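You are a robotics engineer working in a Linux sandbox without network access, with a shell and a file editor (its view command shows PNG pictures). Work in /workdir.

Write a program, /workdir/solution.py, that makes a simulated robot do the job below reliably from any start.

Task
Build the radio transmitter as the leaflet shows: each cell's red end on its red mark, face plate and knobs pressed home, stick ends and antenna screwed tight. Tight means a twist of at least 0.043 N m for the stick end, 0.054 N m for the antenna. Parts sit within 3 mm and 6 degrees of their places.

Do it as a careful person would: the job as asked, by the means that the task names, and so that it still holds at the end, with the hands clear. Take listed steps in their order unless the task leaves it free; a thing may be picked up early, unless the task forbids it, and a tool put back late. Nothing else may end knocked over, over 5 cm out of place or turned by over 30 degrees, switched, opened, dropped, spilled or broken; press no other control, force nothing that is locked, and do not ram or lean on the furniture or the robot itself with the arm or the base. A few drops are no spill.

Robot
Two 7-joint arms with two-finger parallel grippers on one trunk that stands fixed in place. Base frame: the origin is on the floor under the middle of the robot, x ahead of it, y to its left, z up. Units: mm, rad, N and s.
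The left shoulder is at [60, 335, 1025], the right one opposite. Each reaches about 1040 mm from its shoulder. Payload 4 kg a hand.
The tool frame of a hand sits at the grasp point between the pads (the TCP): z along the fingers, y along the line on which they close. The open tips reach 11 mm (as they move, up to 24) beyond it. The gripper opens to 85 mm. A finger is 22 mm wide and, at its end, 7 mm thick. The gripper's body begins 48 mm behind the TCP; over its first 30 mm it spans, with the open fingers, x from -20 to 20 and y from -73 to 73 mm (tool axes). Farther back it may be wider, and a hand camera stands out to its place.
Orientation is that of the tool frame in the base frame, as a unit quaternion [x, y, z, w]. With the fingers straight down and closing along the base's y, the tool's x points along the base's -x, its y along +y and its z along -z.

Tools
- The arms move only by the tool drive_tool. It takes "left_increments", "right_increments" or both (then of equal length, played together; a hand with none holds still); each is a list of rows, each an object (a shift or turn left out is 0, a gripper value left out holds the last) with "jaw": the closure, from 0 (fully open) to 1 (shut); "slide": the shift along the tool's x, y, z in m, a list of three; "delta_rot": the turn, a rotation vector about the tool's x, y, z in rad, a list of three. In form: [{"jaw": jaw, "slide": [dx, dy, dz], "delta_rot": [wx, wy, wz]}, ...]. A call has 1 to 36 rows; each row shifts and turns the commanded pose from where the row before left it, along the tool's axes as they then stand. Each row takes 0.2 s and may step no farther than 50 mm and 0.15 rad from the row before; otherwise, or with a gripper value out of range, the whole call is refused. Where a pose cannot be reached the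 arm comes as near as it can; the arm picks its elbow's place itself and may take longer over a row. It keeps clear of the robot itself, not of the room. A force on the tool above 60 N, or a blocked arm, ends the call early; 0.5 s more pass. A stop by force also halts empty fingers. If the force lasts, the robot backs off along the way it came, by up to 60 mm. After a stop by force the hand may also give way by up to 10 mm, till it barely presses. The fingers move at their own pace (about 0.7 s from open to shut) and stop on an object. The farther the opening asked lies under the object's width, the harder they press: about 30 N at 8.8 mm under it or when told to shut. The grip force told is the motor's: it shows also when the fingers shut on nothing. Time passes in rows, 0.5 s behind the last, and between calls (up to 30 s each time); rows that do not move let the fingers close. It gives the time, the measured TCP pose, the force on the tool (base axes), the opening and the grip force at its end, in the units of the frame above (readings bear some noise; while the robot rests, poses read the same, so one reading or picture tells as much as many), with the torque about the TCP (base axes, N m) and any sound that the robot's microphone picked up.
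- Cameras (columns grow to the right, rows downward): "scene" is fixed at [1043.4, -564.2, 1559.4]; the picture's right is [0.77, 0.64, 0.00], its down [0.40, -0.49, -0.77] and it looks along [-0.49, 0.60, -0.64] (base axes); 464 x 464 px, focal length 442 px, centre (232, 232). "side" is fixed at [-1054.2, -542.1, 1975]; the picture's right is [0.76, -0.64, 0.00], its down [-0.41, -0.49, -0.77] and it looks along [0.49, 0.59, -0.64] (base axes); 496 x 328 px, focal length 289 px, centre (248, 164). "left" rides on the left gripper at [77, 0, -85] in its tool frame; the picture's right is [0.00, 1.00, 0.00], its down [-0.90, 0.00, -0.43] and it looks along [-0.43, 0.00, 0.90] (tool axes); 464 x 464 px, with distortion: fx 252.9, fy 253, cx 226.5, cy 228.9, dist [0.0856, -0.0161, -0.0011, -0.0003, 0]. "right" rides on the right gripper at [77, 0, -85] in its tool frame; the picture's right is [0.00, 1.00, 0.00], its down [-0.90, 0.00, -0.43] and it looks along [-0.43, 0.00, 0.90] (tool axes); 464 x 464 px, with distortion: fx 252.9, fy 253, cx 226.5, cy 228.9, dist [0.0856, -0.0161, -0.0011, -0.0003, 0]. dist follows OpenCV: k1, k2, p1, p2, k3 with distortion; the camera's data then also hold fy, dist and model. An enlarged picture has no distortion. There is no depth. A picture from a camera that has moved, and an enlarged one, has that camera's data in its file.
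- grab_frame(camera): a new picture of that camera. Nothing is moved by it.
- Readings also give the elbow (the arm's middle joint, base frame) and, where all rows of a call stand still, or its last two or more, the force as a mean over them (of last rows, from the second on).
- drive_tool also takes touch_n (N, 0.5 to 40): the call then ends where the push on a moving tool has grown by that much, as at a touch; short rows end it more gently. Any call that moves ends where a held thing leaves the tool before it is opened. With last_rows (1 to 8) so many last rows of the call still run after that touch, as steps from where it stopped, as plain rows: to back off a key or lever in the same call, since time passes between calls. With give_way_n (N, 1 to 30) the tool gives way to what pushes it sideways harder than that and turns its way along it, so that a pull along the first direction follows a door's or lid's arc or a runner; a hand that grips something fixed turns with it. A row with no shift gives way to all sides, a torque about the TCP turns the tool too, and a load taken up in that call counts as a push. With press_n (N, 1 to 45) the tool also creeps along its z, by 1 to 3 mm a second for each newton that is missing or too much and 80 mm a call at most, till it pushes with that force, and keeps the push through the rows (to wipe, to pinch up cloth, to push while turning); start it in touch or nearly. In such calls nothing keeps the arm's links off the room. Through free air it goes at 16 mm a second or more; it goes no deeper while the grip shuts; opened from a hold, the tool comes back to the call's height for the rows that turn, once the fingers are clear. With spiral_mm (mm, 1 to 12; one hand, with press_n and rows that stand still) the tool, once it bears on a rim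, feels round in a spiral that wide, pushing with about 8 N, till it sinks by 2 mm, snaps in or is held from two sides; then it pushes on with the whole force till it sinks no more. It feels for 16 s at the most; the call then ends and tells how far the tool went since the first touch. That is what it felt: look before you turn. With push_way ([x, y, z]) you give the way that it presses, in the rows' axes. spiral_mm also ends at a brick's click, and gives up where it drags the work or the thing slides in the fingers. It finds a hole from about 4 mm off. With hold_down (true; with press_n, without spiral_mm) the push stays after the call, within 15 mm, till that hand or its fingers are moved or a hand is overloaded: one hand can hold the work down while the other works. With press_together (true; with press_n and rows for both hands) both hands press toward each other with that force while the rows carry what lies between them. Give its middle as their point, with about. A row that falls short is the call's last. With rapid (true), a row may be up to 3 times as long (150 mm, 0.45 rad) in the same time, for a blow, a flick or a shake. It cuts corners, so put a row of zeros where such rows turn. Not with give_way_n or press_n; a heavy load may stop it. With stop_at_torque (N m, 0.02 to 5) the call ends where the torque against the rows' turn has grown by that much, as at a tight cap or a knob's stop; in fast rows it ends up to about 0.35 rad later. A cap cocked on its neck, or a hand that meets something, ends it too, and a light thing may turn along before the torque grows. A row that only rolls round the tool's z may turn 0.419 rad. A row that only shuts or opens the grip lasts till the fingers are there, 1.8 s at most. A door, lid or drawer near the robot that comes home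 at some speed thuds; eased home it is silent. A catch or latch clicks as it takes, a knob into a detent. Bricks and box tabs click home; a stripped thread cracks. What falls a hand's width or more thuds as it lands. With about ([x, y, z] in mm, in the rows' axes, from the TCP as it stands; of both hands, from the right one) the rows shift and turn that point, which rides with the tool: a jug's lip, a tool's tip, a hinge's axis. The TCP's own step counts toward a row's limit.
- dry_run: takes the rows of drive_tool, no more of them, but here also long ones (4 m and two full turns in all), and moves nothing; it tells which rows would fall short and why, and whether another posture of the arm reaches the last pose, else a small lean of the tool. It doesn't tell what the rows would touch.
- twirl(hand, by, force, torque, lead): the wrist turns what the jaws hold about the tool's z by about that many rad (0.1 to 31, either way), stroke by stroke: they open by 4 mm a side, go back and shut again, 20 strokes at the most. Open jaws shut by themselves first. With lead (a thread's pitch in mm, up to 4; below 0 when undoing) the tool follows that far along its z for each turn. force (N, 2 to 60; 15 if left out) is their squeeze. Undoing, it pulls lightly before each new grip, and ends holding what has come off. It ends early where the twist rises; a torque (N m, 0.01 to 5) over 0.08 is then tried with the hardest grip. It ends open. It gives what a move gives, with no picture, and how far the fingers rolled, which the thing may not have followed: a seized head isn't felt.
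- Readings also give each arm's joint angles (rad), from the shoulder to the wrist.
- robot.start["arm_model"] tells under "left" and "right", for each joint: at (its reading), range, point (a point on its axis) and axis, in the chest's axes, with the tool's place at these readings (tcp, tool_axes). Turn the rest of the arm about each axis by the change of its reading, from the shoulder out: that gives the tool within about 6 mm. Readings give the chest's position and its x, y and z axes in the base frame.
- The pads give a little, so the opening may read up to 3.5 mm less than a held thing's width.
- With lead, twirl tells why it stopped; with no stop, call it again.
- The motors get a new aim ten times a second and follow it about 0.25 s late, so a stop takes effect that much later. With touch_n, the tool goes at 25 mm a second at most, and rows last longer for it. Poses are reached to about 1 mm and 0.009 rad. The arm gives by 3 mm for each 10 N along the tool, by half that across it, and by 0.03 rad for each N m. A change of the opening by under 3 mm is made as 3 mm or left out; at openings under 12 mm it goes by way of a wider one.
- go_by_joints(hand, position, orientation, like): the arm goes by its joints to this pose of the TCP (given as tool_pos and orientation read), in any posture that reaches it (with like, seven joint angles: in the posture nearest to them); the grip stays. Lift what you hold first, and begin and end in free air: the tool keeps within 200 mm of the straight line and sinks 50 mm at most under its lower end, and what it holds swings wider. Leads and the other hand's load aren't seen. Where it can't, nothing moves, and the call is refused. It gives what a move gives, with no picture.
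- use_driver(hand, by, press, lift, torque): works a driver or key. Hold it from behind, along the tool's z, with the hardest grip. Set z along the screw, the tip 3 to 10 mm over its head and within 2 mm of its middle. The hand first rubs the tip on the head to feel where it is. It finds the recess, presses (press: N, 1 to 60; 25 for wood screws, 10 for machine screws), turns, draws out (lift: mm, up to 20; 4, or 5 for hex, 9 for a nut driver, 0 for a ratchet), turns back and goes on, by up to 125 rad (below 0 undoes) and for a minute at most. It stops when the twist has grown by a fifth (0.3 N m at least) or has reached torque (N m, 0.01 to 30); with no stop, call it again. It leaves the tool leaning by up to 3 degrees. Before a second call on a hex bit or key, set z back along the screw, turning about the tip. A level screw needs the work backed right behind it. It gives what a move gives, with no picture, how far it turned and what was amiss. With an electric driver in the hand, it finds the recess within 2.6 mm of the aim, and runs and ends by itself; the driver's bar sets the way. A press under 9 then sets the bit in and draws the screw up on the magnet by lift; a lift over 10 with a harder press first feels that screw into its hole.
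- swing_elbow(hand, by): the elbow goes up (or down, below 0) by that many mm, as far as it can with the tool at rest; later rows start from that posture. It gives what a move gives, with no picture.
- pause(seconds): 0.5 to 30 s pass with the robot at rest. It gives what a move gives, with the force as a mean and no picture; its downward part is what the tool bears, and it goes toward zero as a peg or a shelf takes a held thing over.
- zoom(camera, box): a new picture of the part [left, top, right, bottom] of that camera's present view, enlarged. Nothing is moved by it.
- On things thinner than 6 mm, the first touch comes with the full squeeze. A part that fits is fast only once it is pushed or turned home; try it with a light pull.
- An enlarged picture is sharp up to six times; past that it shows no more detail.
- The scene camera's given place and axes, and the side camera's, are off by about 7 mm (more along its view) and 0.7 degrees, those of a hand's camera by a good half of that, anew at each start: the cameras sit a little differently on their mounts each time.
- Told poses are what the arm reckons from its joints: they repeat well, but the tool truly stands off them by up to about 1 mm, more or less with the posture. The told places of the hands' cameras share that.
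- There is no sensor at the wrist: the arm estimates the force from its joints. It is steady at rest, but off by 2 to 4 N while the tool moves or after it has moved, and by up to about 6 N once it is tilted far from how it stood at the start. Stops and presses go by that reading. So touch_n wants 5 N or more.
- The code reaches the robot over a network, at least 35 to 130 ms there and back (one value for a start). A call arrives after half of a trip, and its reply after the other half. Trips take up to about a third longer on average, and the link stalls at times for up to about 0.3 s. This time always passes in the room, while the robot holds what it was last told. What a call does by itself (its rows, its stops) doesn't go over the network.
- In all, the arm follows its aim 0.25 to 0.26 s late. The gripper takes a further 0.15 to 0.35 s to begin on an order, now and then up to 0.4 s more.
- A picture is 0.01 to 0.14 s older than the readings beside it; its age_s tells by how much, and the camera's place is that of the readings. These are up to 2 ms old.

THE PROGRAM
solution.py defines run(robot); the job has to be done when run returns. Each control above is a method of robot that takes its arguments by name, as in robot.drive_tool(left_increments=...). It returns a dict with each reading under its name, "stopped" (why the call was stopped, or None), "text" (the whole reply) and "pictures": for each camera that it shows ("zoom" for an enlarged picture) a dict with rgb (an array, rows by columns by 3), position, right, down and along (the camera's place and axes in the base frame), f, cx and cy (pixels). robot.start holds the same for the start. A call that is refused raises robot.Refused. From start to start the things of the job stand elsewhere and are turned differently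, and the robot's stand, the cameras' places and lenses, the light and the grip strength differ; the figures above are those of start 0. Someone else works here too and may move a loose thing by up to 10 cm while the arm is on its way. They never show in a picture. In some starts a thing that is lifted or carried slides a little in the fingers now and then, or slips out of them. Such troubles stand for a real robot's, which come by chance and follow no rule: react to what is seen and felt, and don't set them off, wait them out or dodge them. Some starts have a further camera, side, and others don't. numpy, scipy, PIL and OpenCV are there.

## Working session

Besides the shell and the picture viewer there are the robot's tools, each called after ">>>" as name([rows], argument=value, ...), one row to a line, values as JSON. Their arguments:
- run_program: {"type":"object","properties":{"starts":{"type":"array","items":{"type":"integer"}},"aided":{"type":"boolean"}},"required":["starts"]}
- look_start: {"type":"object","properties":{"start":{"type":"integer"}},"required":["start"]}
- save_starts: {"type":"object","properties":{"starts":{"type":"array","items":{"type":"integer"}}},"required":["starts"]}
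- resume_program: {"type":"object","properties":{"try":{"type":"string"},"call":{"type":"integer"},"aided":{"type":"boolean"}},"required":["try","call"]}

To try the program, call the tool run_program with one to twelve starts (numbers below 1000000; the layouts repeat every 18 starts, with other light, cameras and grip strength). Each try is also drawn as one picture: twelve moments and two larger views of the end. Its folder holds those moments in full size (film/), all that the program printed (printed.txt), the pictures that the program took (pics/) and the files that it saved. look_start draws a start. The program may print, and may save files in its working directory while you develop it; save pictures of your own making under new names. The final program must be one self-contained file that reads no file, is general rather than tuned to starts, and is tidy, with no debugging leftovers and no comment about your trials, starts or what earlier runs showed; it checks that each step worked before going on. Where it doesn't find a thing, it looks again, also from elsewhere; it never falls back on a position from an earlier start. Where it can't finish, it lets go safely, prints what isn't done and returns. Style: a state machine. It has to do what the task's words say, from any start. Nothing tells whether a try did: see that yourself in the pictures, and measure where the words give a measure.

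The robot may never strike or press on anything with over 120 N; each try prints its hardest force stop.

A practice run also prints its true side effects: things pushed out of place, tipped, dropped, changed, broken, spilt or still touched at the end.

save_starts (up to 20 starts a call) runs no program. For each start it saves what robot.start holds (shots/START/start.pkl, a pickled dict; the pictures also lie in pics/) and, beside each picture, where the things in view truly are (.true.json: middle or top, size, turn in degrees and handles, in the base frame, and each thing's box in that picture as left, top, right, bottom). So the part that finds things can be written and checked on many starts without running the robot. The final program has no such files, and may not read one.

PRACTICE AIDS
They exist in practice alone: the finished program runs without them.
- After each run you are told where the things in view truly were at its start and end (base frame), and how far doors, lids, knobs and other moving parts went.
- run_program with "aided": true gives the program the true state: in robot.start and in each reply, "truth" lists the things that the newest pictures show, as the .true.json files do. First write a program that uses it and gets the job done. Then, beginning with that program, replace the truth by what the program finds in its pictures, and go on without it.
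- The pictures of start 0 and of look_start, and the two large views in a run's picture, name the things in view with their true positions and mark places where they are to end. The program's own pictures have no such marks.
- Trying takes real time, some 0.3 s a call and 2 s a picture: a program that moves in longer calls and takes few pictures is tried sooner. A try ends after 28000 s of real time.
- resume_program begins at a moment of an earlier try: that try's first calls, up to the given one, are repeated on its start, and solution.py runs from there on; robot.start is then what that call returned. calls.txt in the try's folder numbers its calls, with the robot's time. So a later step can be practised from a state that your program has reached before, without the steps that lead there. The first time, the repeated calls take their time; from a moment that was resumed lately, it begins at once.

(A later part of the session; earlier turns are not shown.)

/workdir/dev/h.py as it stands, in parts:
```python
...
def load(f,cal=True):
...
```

```bash
cd /workdir; grep -n "DEV DROP" -B4 -A8 runs/028_start102/log.txt | tail -30 | cut -c1-220; python - <<'EOF'
import pickle,numpy as np
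with open('/workdir/runs/028_start102/rec.pkl','rb') as f:
    pickle.load(f); i=0; last=None
    while True:
        try: n,r=pickle.load(f)
        except EOFError: break
        i+=1
        if isinstance(r,str): continue
        t=[(list(t['centre']),t['tilt']) for t in r.get('truth') or [] if 'stick end' in t['name']]
        if i>440 and t and t!=last: print(i,n,t); last=t
        if i>440 and 'heard' in r.get('text',''): print(i,[l for l in r['text'].split('\n') if 'heard' in l])
EOF
```

```text
181-    .r n8 [ 569.  -315.3  782.2] e[ 0.2  0.4 -0.1] a0.5 F[-0.9 -1.   0. ] w28.1 touch=7 
182-    .r n1 [ 569.  -315.5  782.4] e[0.1 0.  0.2] a0.3 F[-1.  -1.3 -0.1] w17.7  
183-    .r n3 [ 568.8 -316.2  811.6] e[ 0.  -0.5  0.3] a0.3 F[-0.4 -1.9 -1.2] w17.7  
184-CARRY #156 t308 cell
185:   DEV DROP at row 4 of 14
186-    .r n14 [ 612.4 -214.1  843.4] e[ -51.8 -119.6   -0.3] a49.0 F[-1.6 -1.1 -0.9] w31.6  
187-  SETBACK the right arm dev drop
188-RECOVER #157 t311 cell
189-    .r n1 [ 612.4 -214.2  843.4] e[ 0.  -0.1  0. ] a0.5 F[-0.4 -0.6 -0.5] w0.0  
190-  SETBACK the cell is not where it was
191-RECOVER #158 t313 cell
192-SURVEY #158 t313 cell
193-    .r n12 [614.7 163.6 952.1] e[-0.4 -0.9  0.3] a0.2 F[ 1.3 -0.2 -1.1] w85.2  
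--
460-    .r n7 [ 637.7 -239.6  779.9] e[ 0.  -0.3  0.4] a0.3 F[-1.3  0.1 -0.3] w24.8 touch=7 
461-    .r n1 [ 637.6 -239.6  779.6] e[-0.1 -0.2 -0. ] a0.2 F[-1.3 -0.1 -0.3] w14.8  
462-    .r n3 [ 637.9 -239.7  807.7] e[ 0.2 -0.4  0.6] a0.2 F[ 1.4  0.9 -2.9] w14.8  
463-CARRY #347 t625 stick end
464:   DEV DROP at row 4 of 17
465-    .r n17 [ 661.3 -149.4  848.8] e[ -38.8 -152.7  -12.3] a56.3 F[ 0.2  1.  -0.9] w28.4  
466-  SETBACK the right arm dev drop
467-RECOVER #348 t628 stick end
468-    .r n1 [ 661.2 -149.4  848.8] e[-0.1  0.   0. ] a0.0 F[ 0.2  1.  -0.9] w0.0  
469-  SETBACK the stick end is not where it was
470-RECOVER #349 t629 stick end
471-SURVEY #349 t629 stick end
472-    .r n12 [616.2 164.4 952.3] e[ 1.1 -0.1  0.5] a0.2 F[-1.1 -0.9  0.3] w85.2  
441 zoom [([619.0, -174.0, 759.0], 87), ([628.0, -230.0, 759.0], 85)]
454 drive_tool [([619.0, -174.0, 759.0], 87), ([627.0, -229.0, 759.0], 85)]
455 drive_tool [([619.0, -174.0, 759.0], 87), ([627.0, -229.0, 787.0], 85)]
456 drive_tool [([619.0, -174.0, 759.0], 87), ([716.0, -8.0, 847.0], 2)]
457 zoom [([619.0, -174.0, 759.0], 87), ([716.0, -8.0, 846.0], 2)]
458 drive_tool [([619.0, -174.0, 759.0], 87), ([715.0, -8.0, 846.0], 1)]
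459 drive_tool [([619.0, -174.0, 759.0], 87), ([715.0, -9.0, 827.0], 1)]
460 drive_tool [([619.0, -174.0, 759.0], 87), ([716.0, -9.0, 816.0], 1)]
461 drive_tool [([619.0, -174.0, 759.0], 87), ([716.0, -8.0, 815.0], 0)]
467 drive_tool [([619.0, -174.0, 759.0], 87), ([717.0, -8.0, 815.0], 0)]
470 drive_tool [([619.0, -174.0, 759.0], 87), ([716.0, -8.0, 815.0], 0)]
471 drive_tool [([619.0, -174.0, 759.0], 87), ([716.0, -9.0, 815.0], 0)]
475 drive_tool [([619.0, -174.0, 759.0], 87), ([717.0, -9.0, 815.0], 0)]
478 drive_tool [([619.0, -174.0, 759.0], 87), ([715.0, -8.0, 816.0], 1)]
479 drive_tool [([619.0, -174.0, 759.0], 87), ([716.0, -9.0, 814.0], 0)]
480 drive_tool [([619.0, -174.0, 759.0], 87), ([716.0, -8.0, 815.0], 0)]
481 drive_tool [([619.0, -174.0, 759.0], 87), ([716.0, -8.0, 814.0], 0)]
485 drive_tool [([619.0, -174.0, 759.0], 87), ([717.0, -8.0, 814.0], 0)]
486 drive_tool [([619.0, -174.0, 759.0], 87), ([717.0, -8.0, 814.0], 1)]
487 drive_tool [([619.0, -174.0, 759.0], 87), ([717.0, -8.0, 814.0], 0)]
488 drive_tool [([619.0, -174.0, 759.0], 87), ([717.0, -8.0, 815.0], 0)]
489 drive_tool [([619.0, -174.0, 759.0], 87), ([716.0, -8.0, 813.0], 0)]
490 drive_tool [([619.0, -174.0, 759.0], 87), ([716.0, -8.0, 814.0], 0)]
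491 drive_tool [([619.0, -174.0, 759.0], 87), ([717.0, -8.0, 813.0], 0)]
493 drive_tool [([619.0, -174.0, 759.0], 87), ([716.0, -8.0, 813.0], 0)]
494 drive_tool [([619.0, -174.0, 759.0], 87), ([716.0, -8.0, 813.0], 1)]
495 drive_tool [([619.0, -174.0, 759.0], 87), ([716.0, -8.0, 813.0], 0)]
496 drive_tool [([619.0, -174.0, 759.0], 87), ([716.0, -8.0, 813.0], 1)]
497 drive_tool [([619.0, -174.0, 759.0], 87), ([717.0, -8.0, 812.0], 0)]
498 drive_tool [([619.0, -174.0, 759.0], 87), ([717.0, -8.0, 814.0], 1)]
499 drive_tool [([619.0, -174.0, 759.0], 87), ([716.0, -8.0, 812.0], 0)]
500 drive_tool [([619.0, -174.0, 759.0], 87), ([715.0, -7.0, 812.0], 1)]
501 drive_tool [([619.0, -174.0, 759.0], 87), ([716.0, -8.0, 812.0], 0)]
502 drive_tool [([619.0, -174.0, 759.0], 87), ([717.0, -9.0, 813.0], 2)]
503 drive_tool [([619.0, -174.0, 759.0], 87), ([717.0, -9.0, 812.0], 0)]
504 drive_tool [([619.0, -174.0, 759.0], 87), ([717.0, -8.0, 813.0], 0)]
505 drive_tool [([619.0, -174.0, 759.0], 87), ([716.0, -8.0, 811.0], 0)]
506 drive_tool [([619.0, -174.0, 759.0], 87), ([717.0, -8.0, 813.0], 0)]
507 drive_tool [([619.0, -174.0, 759.0], 87), ([716.0, -8.0, 811.0], 0)]
508 drive_tool [([619.0, -174.0, 759.0], 87), ([717.0, -8.0, 811.0], 1)]
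509 drive_tool [([619.0, -174.0, 759.0], 87), ([716.0, -8.0, 811.0], 0)]
510 drive_tool [([619.0, -174.0, 759.0], 87), ([715.0, -7.0, 811.0], 1)]
511 drive_tool [([619.0, -174.0, 759.0], 87), ([715.0, -7.0, 811.0], 0)]
512 drive_tool [([619.0, -174.0, 759.0], 87), ([716.0, -8.0, 811.0], 0)]
514 drive_tool [([619.0, -174.0, 759.0], 87), ([716.0, -7.0, 811.0], 1)]
515 drive_tool [([619.0, -174.0, 759.0], 87), ([716.0, -8.0, 811.0], 0)]
516 drive_tool [([619.0, -174.0, 759.0], 87), ([715.0, -8.0, 811.0], 1)]
517 drive_tool [([619.0, -174.0, 759.0], 87), ([716.0, -8.0, 811.0], 0)]
524 drive_tool [([619.0, -174.0, 759.0], 87), ([716.0, -9.0, 811.0], 1)]
525 drive_tool [([619.0, -174.0, 759.0], 87), ([716.0, -8.0, 811.0], 0)]
```

View /workdir/runs/028_start102/film.png

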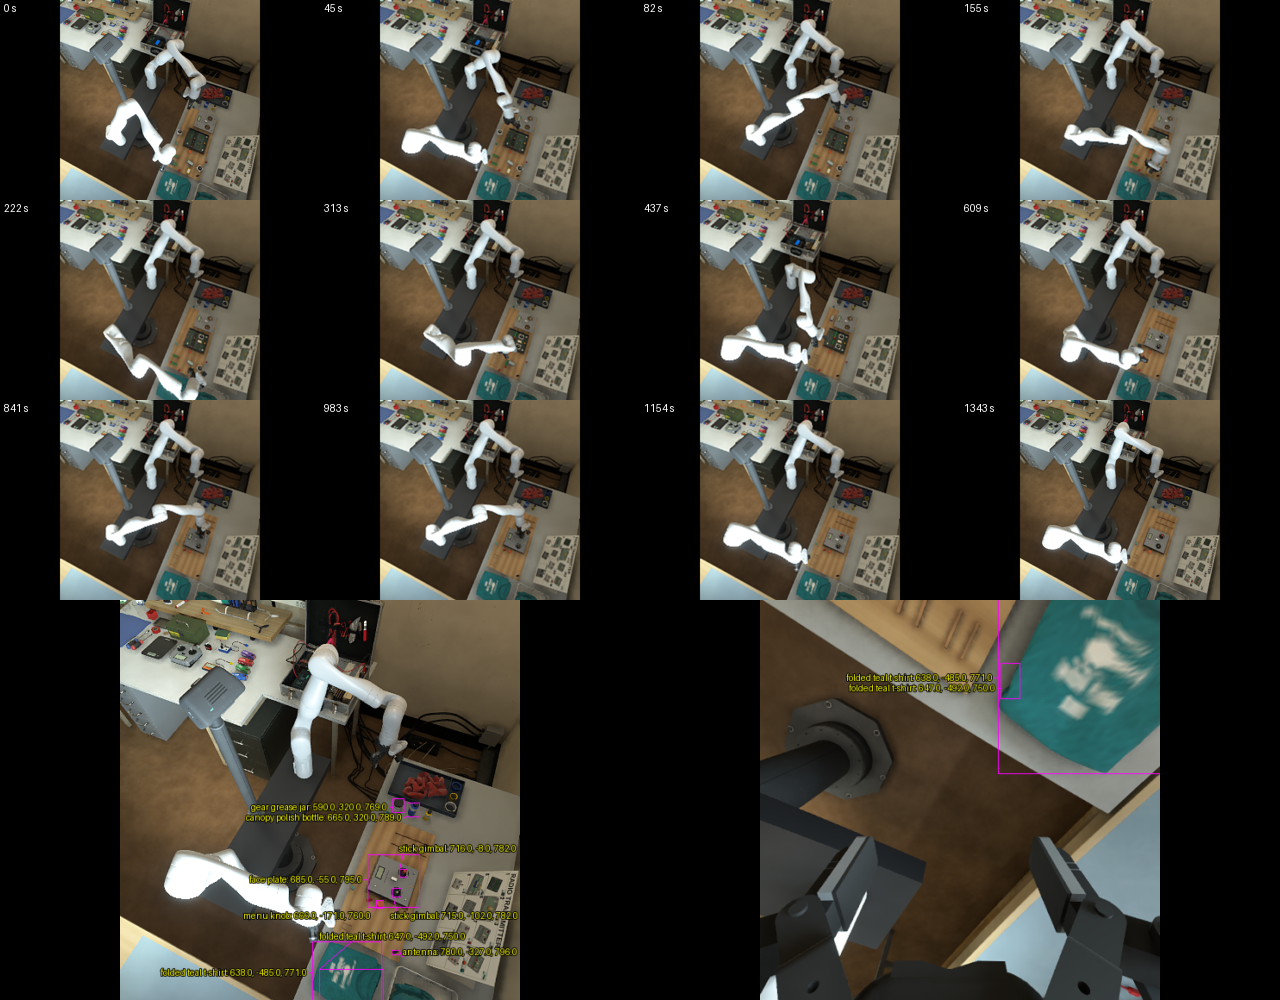

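```bash
cd /workdir; sed -n '/^SURVEY #349/,$p' runs/028_start102/log.txt | grep -E "^(SURVEY|INSPECT|PICK)|ways stick end|ways menu|SETBACK" | cut -c1-200 | head -40
```

```text
SURVEY #349 t629 stick end
   ways menu knob 1 0.69 [ 615.1 -167.9  765. ] y-24.1 t90.0 TRUE d[-50.9   3.1   5. ] y103 t0
   ways menu knob 1 0.71 [ 618.  -167.5  765. ] y-165.2 t90.0 TRUE d[-48.    3.5   5. ] y103 t0
   ways stick end 1 0.49 [ 667.9 -170.4  758.7] y10.4 t87.0 ; 0.45 [ 667.1 -170.5  758.7] y4.7 t87.0 TRUE d[48.9  3.6 -0.3] y130 t87
   ways stick end 1 0.52 [ 668.  -170.5  758.7] y75.0 t87.0 ; 0.50 [ 666.5 -170.5  758.7] y-75.2 t87.0 TRUE d[49.   3.5 -0.3] y130 t87
   ways stick end 1 0.56 [ 618.7 -175.1  758.6] y110.9 t87.0 ; 0.54 [ 618.6 -175.4  758.6] y-24.6 t87.0 TRUE d[-0.3 -1.1 -0.4] y130 t87
   ways stick end 1 0.80 [ 618.8 -175.2  758.7] y150.5 t87.0 ; 0.72 [ 618.6 -175.3  758.6] y-66.3 t87.0 TRUE d[-0.2 -1.2 -0.3] y130 t87
   ways stick end 1 1.15 [ 619.3 -174.7  758.6] y99.1 t87.0 ; 1.07 [ 619.6 -174.5  758.6] y-16.2 t87.0 TRUE d[ 0.3 -0.7 -0.4] y130 t87
   ways stick end 1 1.15 [ 632.8 -346.7  758.6] y-5.6 t87.0 ; 1.05 [ 632.9 -346.5  758.6] y77.6 t87.0 TRUE d[-0.2 -0.7 -0.4] y-35 t87
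   ways stick end 1 1.15 [ 619.4 -174.6  758.7] y73.7 t87.0 ; 1.04 [ 619.9 -174.1  758.6] y25.8 t87.0 TRUE d[ 0.4 -0.6 -0.3] y130 t87
   ways stick end 1 0.40 [ 665.7 -167.3  758.6] y136.6 t87.0 ; 0.34 [ 665.7 -167.6  758.6] y-9.2 t87.0 TRUE d[46.7  6.7 -0.4] y130 t87
   ways stick end 1 0.43 [ 666.5 -167.7  758.6] y70.0 t87.0 ; 0.40 [ 666.2 -167.8  758.6] y70.9 t87.0 TRUE d[47.5  6.3 -0.4] y130 t87
   ways stick end 1 1.15 [ 619.2 -174.6  758.7] y41.6 t87.0 TRUE d[ 0.2 -0.6 -0.3] y130 t87
   ways stick end 1 1.15 [ 619.  -175.   758.7] y41.7 t87.1 ; 1.08 [ 619.2 -174.8  758.6] y108.0 t87.0 TRUE d[ 0.  -1.  -0.3] y130 t87
   ways stick end 1 0.60 [ 666.9 -174.6  758.6] y60.4 t87.0 ; 0.56 [ 666.9 -174.6  758.6] y-65.6 t87.0 TRUE d[47.9 -0.6 -0.4] y130 t87
   ways stick end 1 0.39 [ 939.1 -257.2  746.6] y122.8 t87.0 TRUE d[306.1  88.8 -12.4] y-35 t87
   ways stick end 1 1.15 [ 619.  -174.9  758.7] y20.8 t87.1 ; 1.00 [ 619.2 -174.7  758.6] y43.9 t87.0 TRUE d[ 0.  -0.9 -0.3] y130 t87
   ways stick end 1 0.39 [ 946.8 -254.   746.6] y79.7 t87.0 TRUE d[313.8  92.  -12.4] y-35 t87
   ways stick end 1 0.98 [ 619.4 -174.2  758.6] y27.1 t87.0 ; 0.90 [ 619.7 -173.9  758.6] y42.4 t87.0 TRUE d[ 0.4 -0.2 -0.4] y130 t87
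   ways stick end 1 0.41 [ 664.4 -167.6  758.6] y64.2 t87.0 ; 0.36 [ 665.  -166.6  758.6] y-121.0 t87.0 TRUE d[45.4  6.4 -0.4] y130 t87
   ways stick end 1 0.32 [ 927.1 -252.2  746.6] y-83.6 t87.0 TRUE d[294.1  93.8 -12.4] y-35 t87
   ways stick end 1 1.15 [ 619.1 -174.9  758.7] y3.3 t87.0 TRUE d[ 0.1 -0.9 -0.3] y130 t87
   ways stick end 1 1.15 [ 619.4 -175.1  758.7] y9.6 t87.0 ; 1.00 [ 619.6 -174.9  758.7] y80.8 t87.0 TRUE d[ 0.4 -1.1 -0.3] y130 t87
   ways stick end 1 0.60 [ 668.8 -174.8  758.7] y166.9 t87.0 ; 0.60 [ 669.1 -174.8  758.7] y-178.5 t87.0 TRUE d[49.8 -0.8 -0.3] y130 t87
INSPECT #419 t712 stick end
   ways stick end 2 1.15 [ 632.7 -345.8  758.7] y-7.4 t87.0 TRUE d[-0.3  0.2 -0.3] y-35 t87
PICK #424 t720 stick end
INSPECT #439 t752 stick end
   ways stick end 2 1.13 [ 627.6 -230.2  758.7] y62.1 t87.0 ; 0.99 [ 627.4 -230.   760. ] y-105.2 t95.5 TRUE d[-0.4 -0.2 -0.3] y40 t85
   ways stick end 3 1.13 [ 627.6 -230.3  758.7] y62.2 t86.9 TRUE d[-0.4 -0.3 -0.3] y40 t85
PICK #447 t765 stick end
SURVEY #530 t1024 stick end
   ways stick end 1 0.41 [ 671.7 -170.7  764.1] y-20.2 t0.0 TRUE d[52.7  3.3  5.1] y130 t87
   ways stick end 1 1.15 [ 619.3 -174.7  758.7] y89.7 t87.0 ; 1.09 [ 619.5 -174.5  758.6] y-14.1 t87.0 TRUE d[ 0.3 -0.7 -0.3] y130 t87
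   ways stick end 1 1.15 [ 619.2 -174.7  758.7] y57.6 t87.0 ; 1.02 [ 619.8 -174.3  758.6] y8.5 t87.0 TRUE d[ 0.2 -0.7 -0.3] y130 t87
   ways stick end 1 0.37 [ 659.8 -169.9  764.1] y31.7 t0.0 TRUE d[40.8  4.1  5.1] y130 t87
   ways stick end 1 0.46 [ 665.8 -168.4  758.6] y13.7 t87.0 ; 0.36 [ 666.2 -167.8  758.6] y-125.4 t87.0 TRUE d[46.8  5.6 -0.4] y130 t87
   ways stick end 1 1.15 [ 619.2 -174.8  758.7] y12.2 t87.0 ; 1.01 [ 619.4 -174.6  758.7] y69.0 t87.0 TRUE d[ 0.2 -0.8 -0.3] y130 t87
   ways stick end 1 1.15 [ 619.1 -174.8  758.7] y30.5 t87.0 ; 1.08 [ 619.3 -174.7  758.6] y96.0 t87.0 TRUE d[ 0.1 -0.8 -0.3] y130 t87
   ways stick end 1 1.13 [ 619.5 -174.6  758.7] y34.0 t87.0 ; 1.12 [ 619.1 -174.9  758.7] y57.6 t87.0 TRUE d[ 0.5 -0.6 -0.3] y130 t87
```

```bash
cd /workdir; ls; wc -l src/*; cat src/a_*.py src/b_*.py
```

```text
__pycache__
bench
dev
pics
runs
shots
solution.py
src
src_v1
src_v2
src_v3
src_v4
start0
v
   123 src/a_base.py
   280 src/b_view.py
   171 src/c_product.py
   240 src/d_arm.py
   262 src/e_bench.py
   232 src/f_plan.py
   212 src/g_crew.py
   468 src/h_job.py
  1988 total
"""Builds the radio transmitter with a two-armed robot.

Lengths are in mm. A pose is a 4x4 matrix. The frame of a part has its origin in the middle of the
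face that is lowest once it is fitted (a cell: its minus end), with z pointing into the part.
"""
from dataclasses import dataclass
from enum import Enum, auto
from functools import cache
from itertools import product

import cv2
import numpy as np
from numpy.linalg import inv, norm
from scipy.ndimage import gaussian_filter1d, map_coordinates
from scipy.spatial import ConvexHull
from scipy.spatial.transform import Rotation

X, Y, Z = np.eye(3)


class Setback(Exception):
    """A step did not go as planned and has to be taken up again."""


# ---------------------------------------------------------------- geometry

def frame(rotation, position):
    pose = np.eye(4)
    pose[:3, :3], pose[:3, 3] = rotation, position
    return pose


def shift(*offset):
    return frame(np.eye(3), np.ravel(offset))


def spin(axis, degrees):
    return frame(cv2.Rodrigues(np.radians(degrees) * np.asarray(axis, float))[0], 0)


def nudge(vector):
    """The pose of a shift (mm) followed by a rotation vector (degrees)."""
    return frame(spin(vector[3:], 1)[:3, :3], vector[:3])


def about(point, motion):
    return shift(point) @ motion @ shift(-np.asarray(point, float))


def moved(pose, points):
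    return points @ np.swapaxes(pose[..., :3, :3], -1, -2) + pose[..., None, :3, 3]


def at(pose, point):
    return pose[..., :3, :3] @ np.asarray(point, float) + pose[..., :3, 3]


def unit(vector):
    return vector / np.maximum(norm(vector, axis=-1, keepdims=True), 1e-9)


def turn_of(pose):
    return Rotation.from_matrix(pose[:3, :3]).as_rotvec()


def angle_between(a, b):
    return np.degrees(np.arccos(np.clip((unit(a) * unit(b)).sum(-1), -1, 1)))


def swing(a, b):
    """The shortest rotation that takes the direction a to b."""
    axis = np.cross(a, b)
    return spin(unit(axis if norm(axis) > 1e-6 else np.cross(a, [0.6, 0.8, 0.01])), angle_between(a, b))


def blend(a, b, share):
    step = inv(a) @ b
    return a @ nudge(share * np.r_[step[:3, 3], np.degrees(turn_of(step))])


def line(a, b, stride=40.0, turn=0.13):
    """Poses from a (left out) to b, at most a stride and a turn (rad) apart."""
    step = inv(a) @ b
    count = int(np.ceil(max(norm(step[:3, 3]) / stride, norm(turn_of(step)) / turn, 1)))
    return [blend(a, b, (i + 1) / count) for i in range(count)]


def wrapped(angle):
    return (angle + np.pi) % (2 * np.pi) - np.pi


def block(x, y, z, spacing):
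    """Points on the skin of a box that is given by its three ranges."""
    axes = [np.linspace(low, high, int(np.ceil(abs(high - low) / spacing)) + 1) for low, high in (x, y, z)]
    points = np.array(list(product(*axes)))
    return points[np.isclose(points[:, :, None], [x, y, z]).any((1, 2))]


def corners(x, y, z):
    return np.array(list(product(x, y, z)), float)


def filling(solid, inset):
    """Points, about 3 mm apart, that lie at least so deep inside a convex solid."""
    faces = ConvexHull(solid).equations
    points = corners(*(np.linspace(low + inset, high - inset, int((high - low) / 3) + 1)
                       for low, high in zip(solid.min(0), solid.max(0))))
    return points[(points @ faces[:, :3].T + faces[:, 3]).max(1) < 0.1 - inset]


def oblong(half_x, half_y, z, centre=(0, 0)):
    return np.c_[centre + np.array([[1, 1], [-1, 1], [-1, -1], [1, -1]]) * [half_x, half_y], np.full(4, z)]


def ring(radius, z, count=24, centre=(0, 0)):
    angles = np.arange(count) * 2 * np.pi / count
    return np.c_[centre[0] + radius * np.cos(angles), centre[1] + radius * np.sin(angles), np.full(count, z)]


def lathe(*profile, centre=(0, 0)):
    return np.vstack([ring(radius, z, 36, centre) for radius, z in profile])


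# ---------------------------------------------------------------- pictures

PIXELS = 464
VIEW_SLACK = 0.35  # how far the told places of two pictures may disagree
WOOD = np.array([1.265, 1.0, 0.72])
# weights of red, green and blue; an edge of the shade 'either' may rise or fall
SHADES = {'pale': (0, 0, 1), 'cool': (-1, 0.75, 0), 'dark': (-1, 0, 0), 'dim': (0, 0, -1), 'either': (0.6, 0.4, 0)}
# hue and its tolerance (degrees), least saturation
COLOURS = {'red': (-2, 17, 0.36), 'orange': (17, 8, 0.5), 'yellow': (47, 13, 0.6), 'green': (125, 40, 0.25),
           'teal': (183, 32, 0.2), 'blue': (227, 25, 0.33)}


def camera_pose(picture):
    u, _, vt = np.linalg.svd(np.c_[picture['right'], picture['down'], picture['along']])
    return frame(u @ vt, picture['position'])


def ramp(values, middle, half):
    return np.clip(0.5 + (values - middle) / (2 * half), 0, 1)


def likeness(rgb, name):
    """How much each pixel looks like this shade or colour."""
    if name in SHADES:
        return rgb @ np.float32(SHADES[name])
    hue, saturation, value = cv2.split(cv2.cvtColor(rgb.astype(np.float32), cv2.COLOR_RGB2HSV))
    if name == 'black':
        return ramp(-value, -0.5, 0.15)
    if name == 'white':
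        return ramp(value, 1.25, 0.45) * ramp(-saturation, -0.26, 0.08)
    middle, spread, least = COLOURS[name]
    vivid = ramp(value * saturation, 0.28, 0.22) if name == 'green' else 1  # the case's floor is a dull green
    return vivid * ramp(value, 0.2, 0.08) * ramp(saturation, least, 0.12) \
        * ramp(-abs((hue - middle + 180) % 360 - 180), -spread, 0.4 * spread)


class View:
    """A picture of a hand's camera."""

    def __init__(self, arm, picture):
        self.arm, self.width = arm, arm.width
        self.tool = shift(arm.offset) @ camera_pose(picture) @ inv(arm.told_mount)
        self.rgb = picture['rgb'].astype(np.float32)
        self.f, self.centre = picture['f'], np.array([picture['cx'], picture['cy']]) - 0.5
        self.maps, self.hands = {}, {}

    @property
    def camera(self):
        return self.tool @ self.arm.mount

    def pixels(self, local):
        return self.f * local[..., :2] / np.maximum(local[..., 2:], 1) + self.centre

    def project(self, points):
        return self.pixels(moved(inv(self.camera), points))

    def ground(self, pixel, height):
        """The point at this height that the pixel shows."""
        ray, eye = self.camera[:3, :3] @ np.r_[(pixel - self.centre) / self.f, 1], self.camera[:3, 3]
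        return eye + ray * (height - eye[2]) / ray[2]

    def map(self, name):
        if name not in self.maps:
            self.maps[name] = likeness(cv2.GaussianBlur(self.rgb, (0, 0), 0.7) * self.arm.balance, name)
        return self.maps[name]

    def read(self, image, pixels):
        return map_coordinates(image, [pixels[..., 1], pixels[..., 0]], order=1, cval=np.nan)

    def colours(self, points):
        return np.stack([self.read(self.rgb[..., i], self.project(points)) for i in range(3)], -1)

    def stencil(self, solids, margin=0):
        """The pixels that these convex solids (in the camera's frame) cover."""
        mask = np.zeros((PIXELS, PIXELS), np.uint8)
        for solid in solids:
            hull = cv2.convexHull(np.clip(self.pixels(solid) * 8, -3e4, 3e4).astype(np.int32))
            cv2.fillConvexPoly(mask, hull, 1, shift=3)
        return cv2.dilate(mask, np.ones((2 * margin + 1,) * 2, np.uint8)).astype(np.float32)

    def hand(self, held=False):
        """The pixels that the hand hides; of a held thing, the fingers' inner faces hide nothing."""
        if held not in self.hands:
            tip, half = tip_length(self.width) - 3.5, self.width / 2
            solids = [corners((10 if held else -11, 11), (half, half + 7), (tip - 35, tip)),
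                      corners((-8, 8), (half + 7, half + 13), (tip - 40, tip - 8)),
                      corners((-18, 18), (half + 1, half + 16), (-70, tip - 44))]
            solids += [solid * [1, -1, 1] for solid in solids] + [corners((-36, 36), (-45, 45), (-95, -64))]
            self.hands[held] = self.stencil([moved(inv(self.arm.mount), solid) for solid in solids], 2)
        return self.hands[held]

    def shows(self, local, held=False):
        """Whether these points (in the camera's frame) are in the picture and not behind the hand."""
        return self.read(self.hand(held), self.pixels(local)) < 0.5

    def edges(self, name, pixels, normals, reach):
        """Where the map drops most along each normal, and whether that is a clear edge."""
        steps = np.arange(-int(reach) - 4, int(reach) + 5)
        across = pixels[:, None] + steps[:, None] * normals[:, None]
        profiles = [self.read(self.map(look), across) for look in (('either', 'pale') if name == 'either' else (name,))]
        drops = np.nan_to_num(-gaussian_filter1d(profiles, 1.0, axis=2, order=1))
        drops = norm(drops, axis=0) if name == 'either' else drops[0]
        peaks = (drops[:, 1:-1] >= drops[:, :-2]) & (drops[:, 1:-1] >= drops[:, 2:]) & (abs(steps[1:-1]) <= reach)
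        scores = peaks * drops[:, 1:-1] * np.exp(-(steps[1:-1] / reach) ** 2)
        best, rows = scores.argmax(1) + 1, np.arange(len(pixels))
        before, peak, after = (drops[rows, best + i] for i in (-1, 0, 1))
        offsets = steps[best] + 0.5 * (before - after) / np.minimum(before - 2 * peak + after, -1e-6)
        clear = (scores.max(1) > 0) & (peak > (0.015 if name in SHADES else 0.06))
        return pixels + offsets[:, None] * normals, clear


# ---------------------------------------------------------------- fitting models to pictures

@dataclass
class Outline:
    """A convex solid, or a flat patch that faces one way, and the map that is high inside of it."""
    points: np.ndarray
    look: str
    facing: np.ndarray = None
    keep: object = lambda points: np.ones(len(points), bool)
    rough: float = 0.2


def stations(loop, count):
    """Evenly spaced places along a closed loop: the side that each lies on, and how far along it."""
    arc = np.r_[0, np.cumsum(norm(np.roll(loop, -1, 0) - loop, axis=1))]
    places = np.interp((np.arange(count) + 0.5) * arc[-1] / count, arc, np.arange(len(arc)))
    return places.astype(int), places[:, None] % 1


def hides(solid, other, eye):
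    """Whether a solid hides an outline that is stacked with it along z; solids of one look merge."""
    low, high, level = solid.points[:, 2].min(), solid.points[:, 2].max(), other.points[:, 2].mean()
    return level < low < eye[2] or eye[2] < high < level or (other.facing is None and other.look == solid.look)


def trace(view, outlines, to_camera, shows):
    """Points along the outlines where the view shows them, their outward normals, and how many there are in all."""
    eye, traces, total = inv(to_camera)[:3, 3], [], 0
    masks = [None if o.facing is not None or len(outlines) == 1 else view.stencil([moved(to_camera, o.points)], 1)
             for o in outlines]
    for outline in outlines:
        if outline.facing is not None and unit(eye - outline.points.mean(0)) @ outline.facing < 0.3:
            continue
        pixels = view.pixels(moved(to_camera, outline.points))
        order = cv2.convexHull(pixels.astype(np.float32), returnPoints=False)[:, 0]
        sides, shares = stations(pixels[order], int(np.clip(np.ptp(pixels, axis=0).sum() / 3, 16, 80)))
        first, second = order[sides], np.roll(order, -1)[sides]
        points = outline.points[first] * (1 - shares) + outline.points[second] * shares
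        normals = unit(pixels[second] - pixels[first]) @ [[0, -1], [1, 0]]
        pixels = view.pixels(moved(to_camera, points))
        shown = shows(view, moved(to_camera, points)) & outline.keep(points)
        for solid, mask in zip(outlines, masks):
            if mask is not None and solid is not outline and hides(solid, outline, eye):
                shown &= view.read(mask, pixels) < 0.5
        if shown.any():
            traces.append((outline, points[shown], pixels[shown], normals[shown]))
        total += len(points) * (outline.facing is None)
    return traces, total


def align(sights, spread, reaches, least=0):
    """Finds the parameters that lay the outlines on the pictures' edges.

    A sight is a view, its outlines, a function from the parameters to their pose before the camera,
    and a test of what is in sight. The parameters are expected within their spread of zero.
    Gives the parameters, and the share of the outlines in sight that lies on an edge; what is
    missing from the least share that ought to be in sight counts against that.
    """
    x, spread = np.zeros(len(spread)), np.maximum(spread, 1e-4)
    for reach in reaches:
        found, due = [], 0
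        for view, outlines, place, shows in sights:
            traces, total = trace(view, outlines, place(x), shows)
            due += least * total
            if not traces:
                continue
            points, normals = (np.vstack([t[i] for t in traces]) for i in (1, 3))
            scale = view.f / max(moved(place(x), points)[:, 2].mean(), 30)
            edges = [(*view.edges(outline.look, pixels, ways, max(reach * scale, 2)),
                      np.full(len(pixels), max(outline.rough, 0.4 / scale))) for outline, _, pixels, ways in traces]
            found.append((view, place, points, normals / scale, *map(np.concatenate, zip(*edges))))
        if sum(len(f[2]) for f in found) < 12:
            return x, 0.0

        def misses(y):
            return np.concatenate([((view.pixels(moved(place(y), points)) - edges) * normals).sum(1)
                                   for view, place, points, normals, edges, _, _ in found])

        clear, noise = (np.concatenate([f[i] for f in found]) for i in (5, 6))
        miss = misses(x)
        slopes = np.stack([(misses(x + 0.01 * e) - miss) / 0.01 for e in np.eye(len(x))], 1)
        step = np.zeros(len(x))
        for _ in range(5):
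            weights = 0.25 * clear / noise ** 2 / (1 + ((miss + slopes @ step) / np.maximum(reach / 4, noise)) ** 2)
            step = -np.linalg.solve(slopes.T * weights @ slopes + np.diag(spread ** -2.0),
                                    slopes.T * weights @ miss + x / spread ** 2)
        x = x + step
    return x, np.sum(clear & (abs(miss + slopes @ step) < 2.5 * noise)) / max(len(clear), due)


def fit(views, outlines, pose, spread, reaches=(3, 2, 1, 0.7), axes=np.eye(4), shows=View.shows, least=0):
    """The pose near the given one that the views show, and how well it fits (0 to 1).

    The spread is that of the shifts along and the turns (degrees) about the axes, at the model's middle.
    """
    pivot = frame(axes[:3, :3], at(pose, np.vstack([o.points for o in outlines]).mean(0)))
    rest = inv(pivot) @ pose

    def placer(i, base):
        return lambda x: shift(*x[6 + 2 * i:8 + 2 * i], 0) @ base @ nudge(x[:6]) @ rest

    sights = [(view, outlines, placer(i, inv(view.camera) @ pivot), shows) for i, view in enumerate(views)]
    x, support = align(sights, [*spread] + [VIEW_SLACK * (len(views) > 1)] * 2 * len(views), reaches, least)
    return pivot @ nudge(x[:6]) @ rest, support


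def refit(view, outlines, pose, spread, shows):
    """Like fit, but while that is poor it is begun again from places round the pose."""
    found = fit([view], outlines, pose, spread, shows=shows)
    if found[1] < 0.85:
        for offset in ring(min(1.5 * spread[0], 4), 0, 6):
            other = fit([view], outlines, shift(offset) @ pose, spread, shows=shows)
            found = other if other[1] > found[1] + 0.05 else found
    return found


def score_of(found):
    return found[0]


def agreement(view, patches, to_camera, blur):
    """For many poses of flat patches before the camera: how well each follows the picture's edges."""
    scores = np.zeros(len(to_camera))
    blur = max(blur * view.f / np.median(to_camera[:, 2, 3]), 1)
    for patch in patches:
        slope = np.dstack(np.gradient(cv2.GaussianBlur(view.map(patch.look), (0, 0), blur))[::-1]) * blur
        slope = np.pad(slope / (norm(slope, axis=2, keepdims=True) + 0.03), ((1, 1), (1, 1), (0, 0)))
        sides, shares = stations(patch.points, 16)
        alongs = (np.roll(patch.points, -1, 0) - patch.points)[sides]
        points = patch.points[sides] + shares * alongs
        for point, along in zip(points[patch.keep(points)], alongs[patch.keep(points)]):
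            here, ahead = view.pixels(at(to_camera, point)), view.pixels(at(to_camera, point + unit(along)))
            column, row = np.clip(here + 1.5, 0, PIXELS + 1).astype(int).T
            score = (slope[row, column] * (unit(ahead - here) @ [[0, -1], [1, 0]])).sum(1)
            scores += abs(score) if patch.look == 'either' else score
    return scores


def scatter(pose, xs, ys, zs, turns):
    """The pose, shifted along the base's axes and turned about the vertical in every combination."""
    poses = np.repeat([about(pose[:3, 3], spin(Z, turn)) @ pose for turn in turns], len(xs) * len(ys) * len(zs), 0)
    poses[:, :3, 3] += np.tile(corners(xs, ys, zs), (len(turns), 1))
    return poses


def search(view, patches, base):
    """Where in the whole view pale and dark patches stand, level and on this height: a score and a pose."""
    def band(image):
        return cv2.GaussianBlur(image, (0, 0), 1) - cv2.GaussianBlur(image, (0, 0), 3)

    height = patches[0].points[0, 2]
    ticks = np.arange(-400, 401, 2.0)
    ground = view.ground(view.centre, base + height) + np.dstack(np.meshgrid(ticks, ticks, 0))
    pixels = view.project(ground)
    image = np.tanh(band(np.nan_to_num(view.read(view.map('pale'), pixels), nan=0.6)) / 0.04)
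    image = np.float32(image * (view.read(view.hand(), pixels) < 0.5))
    best = (-np.inf, None)
    for yaw in range(0, 360, 4):
        template = np.full((121, 121), patches[0].look == 'dark', np.float32)
        for patch in patches:
            cells = (moved(spin(Z, yaw), patch.points)[:, :2] / 2 + 60) * 8
            cv2.fillConvexPoly(template, cells.astype(np.int32), float(patch.look == 'pale'), shift=3)
        template = band(template)
        _, score, _, (column, row) = cv2.minMaxLoc(cv2.matchTemplate(image, template / abs(template).sum(), cv2.TM_CCORR))
        if score > best[0]:
            best = (score, shift(ground[row + 60, column + 60] - height * Z) @ spin(Z, yaw))
    return best
```

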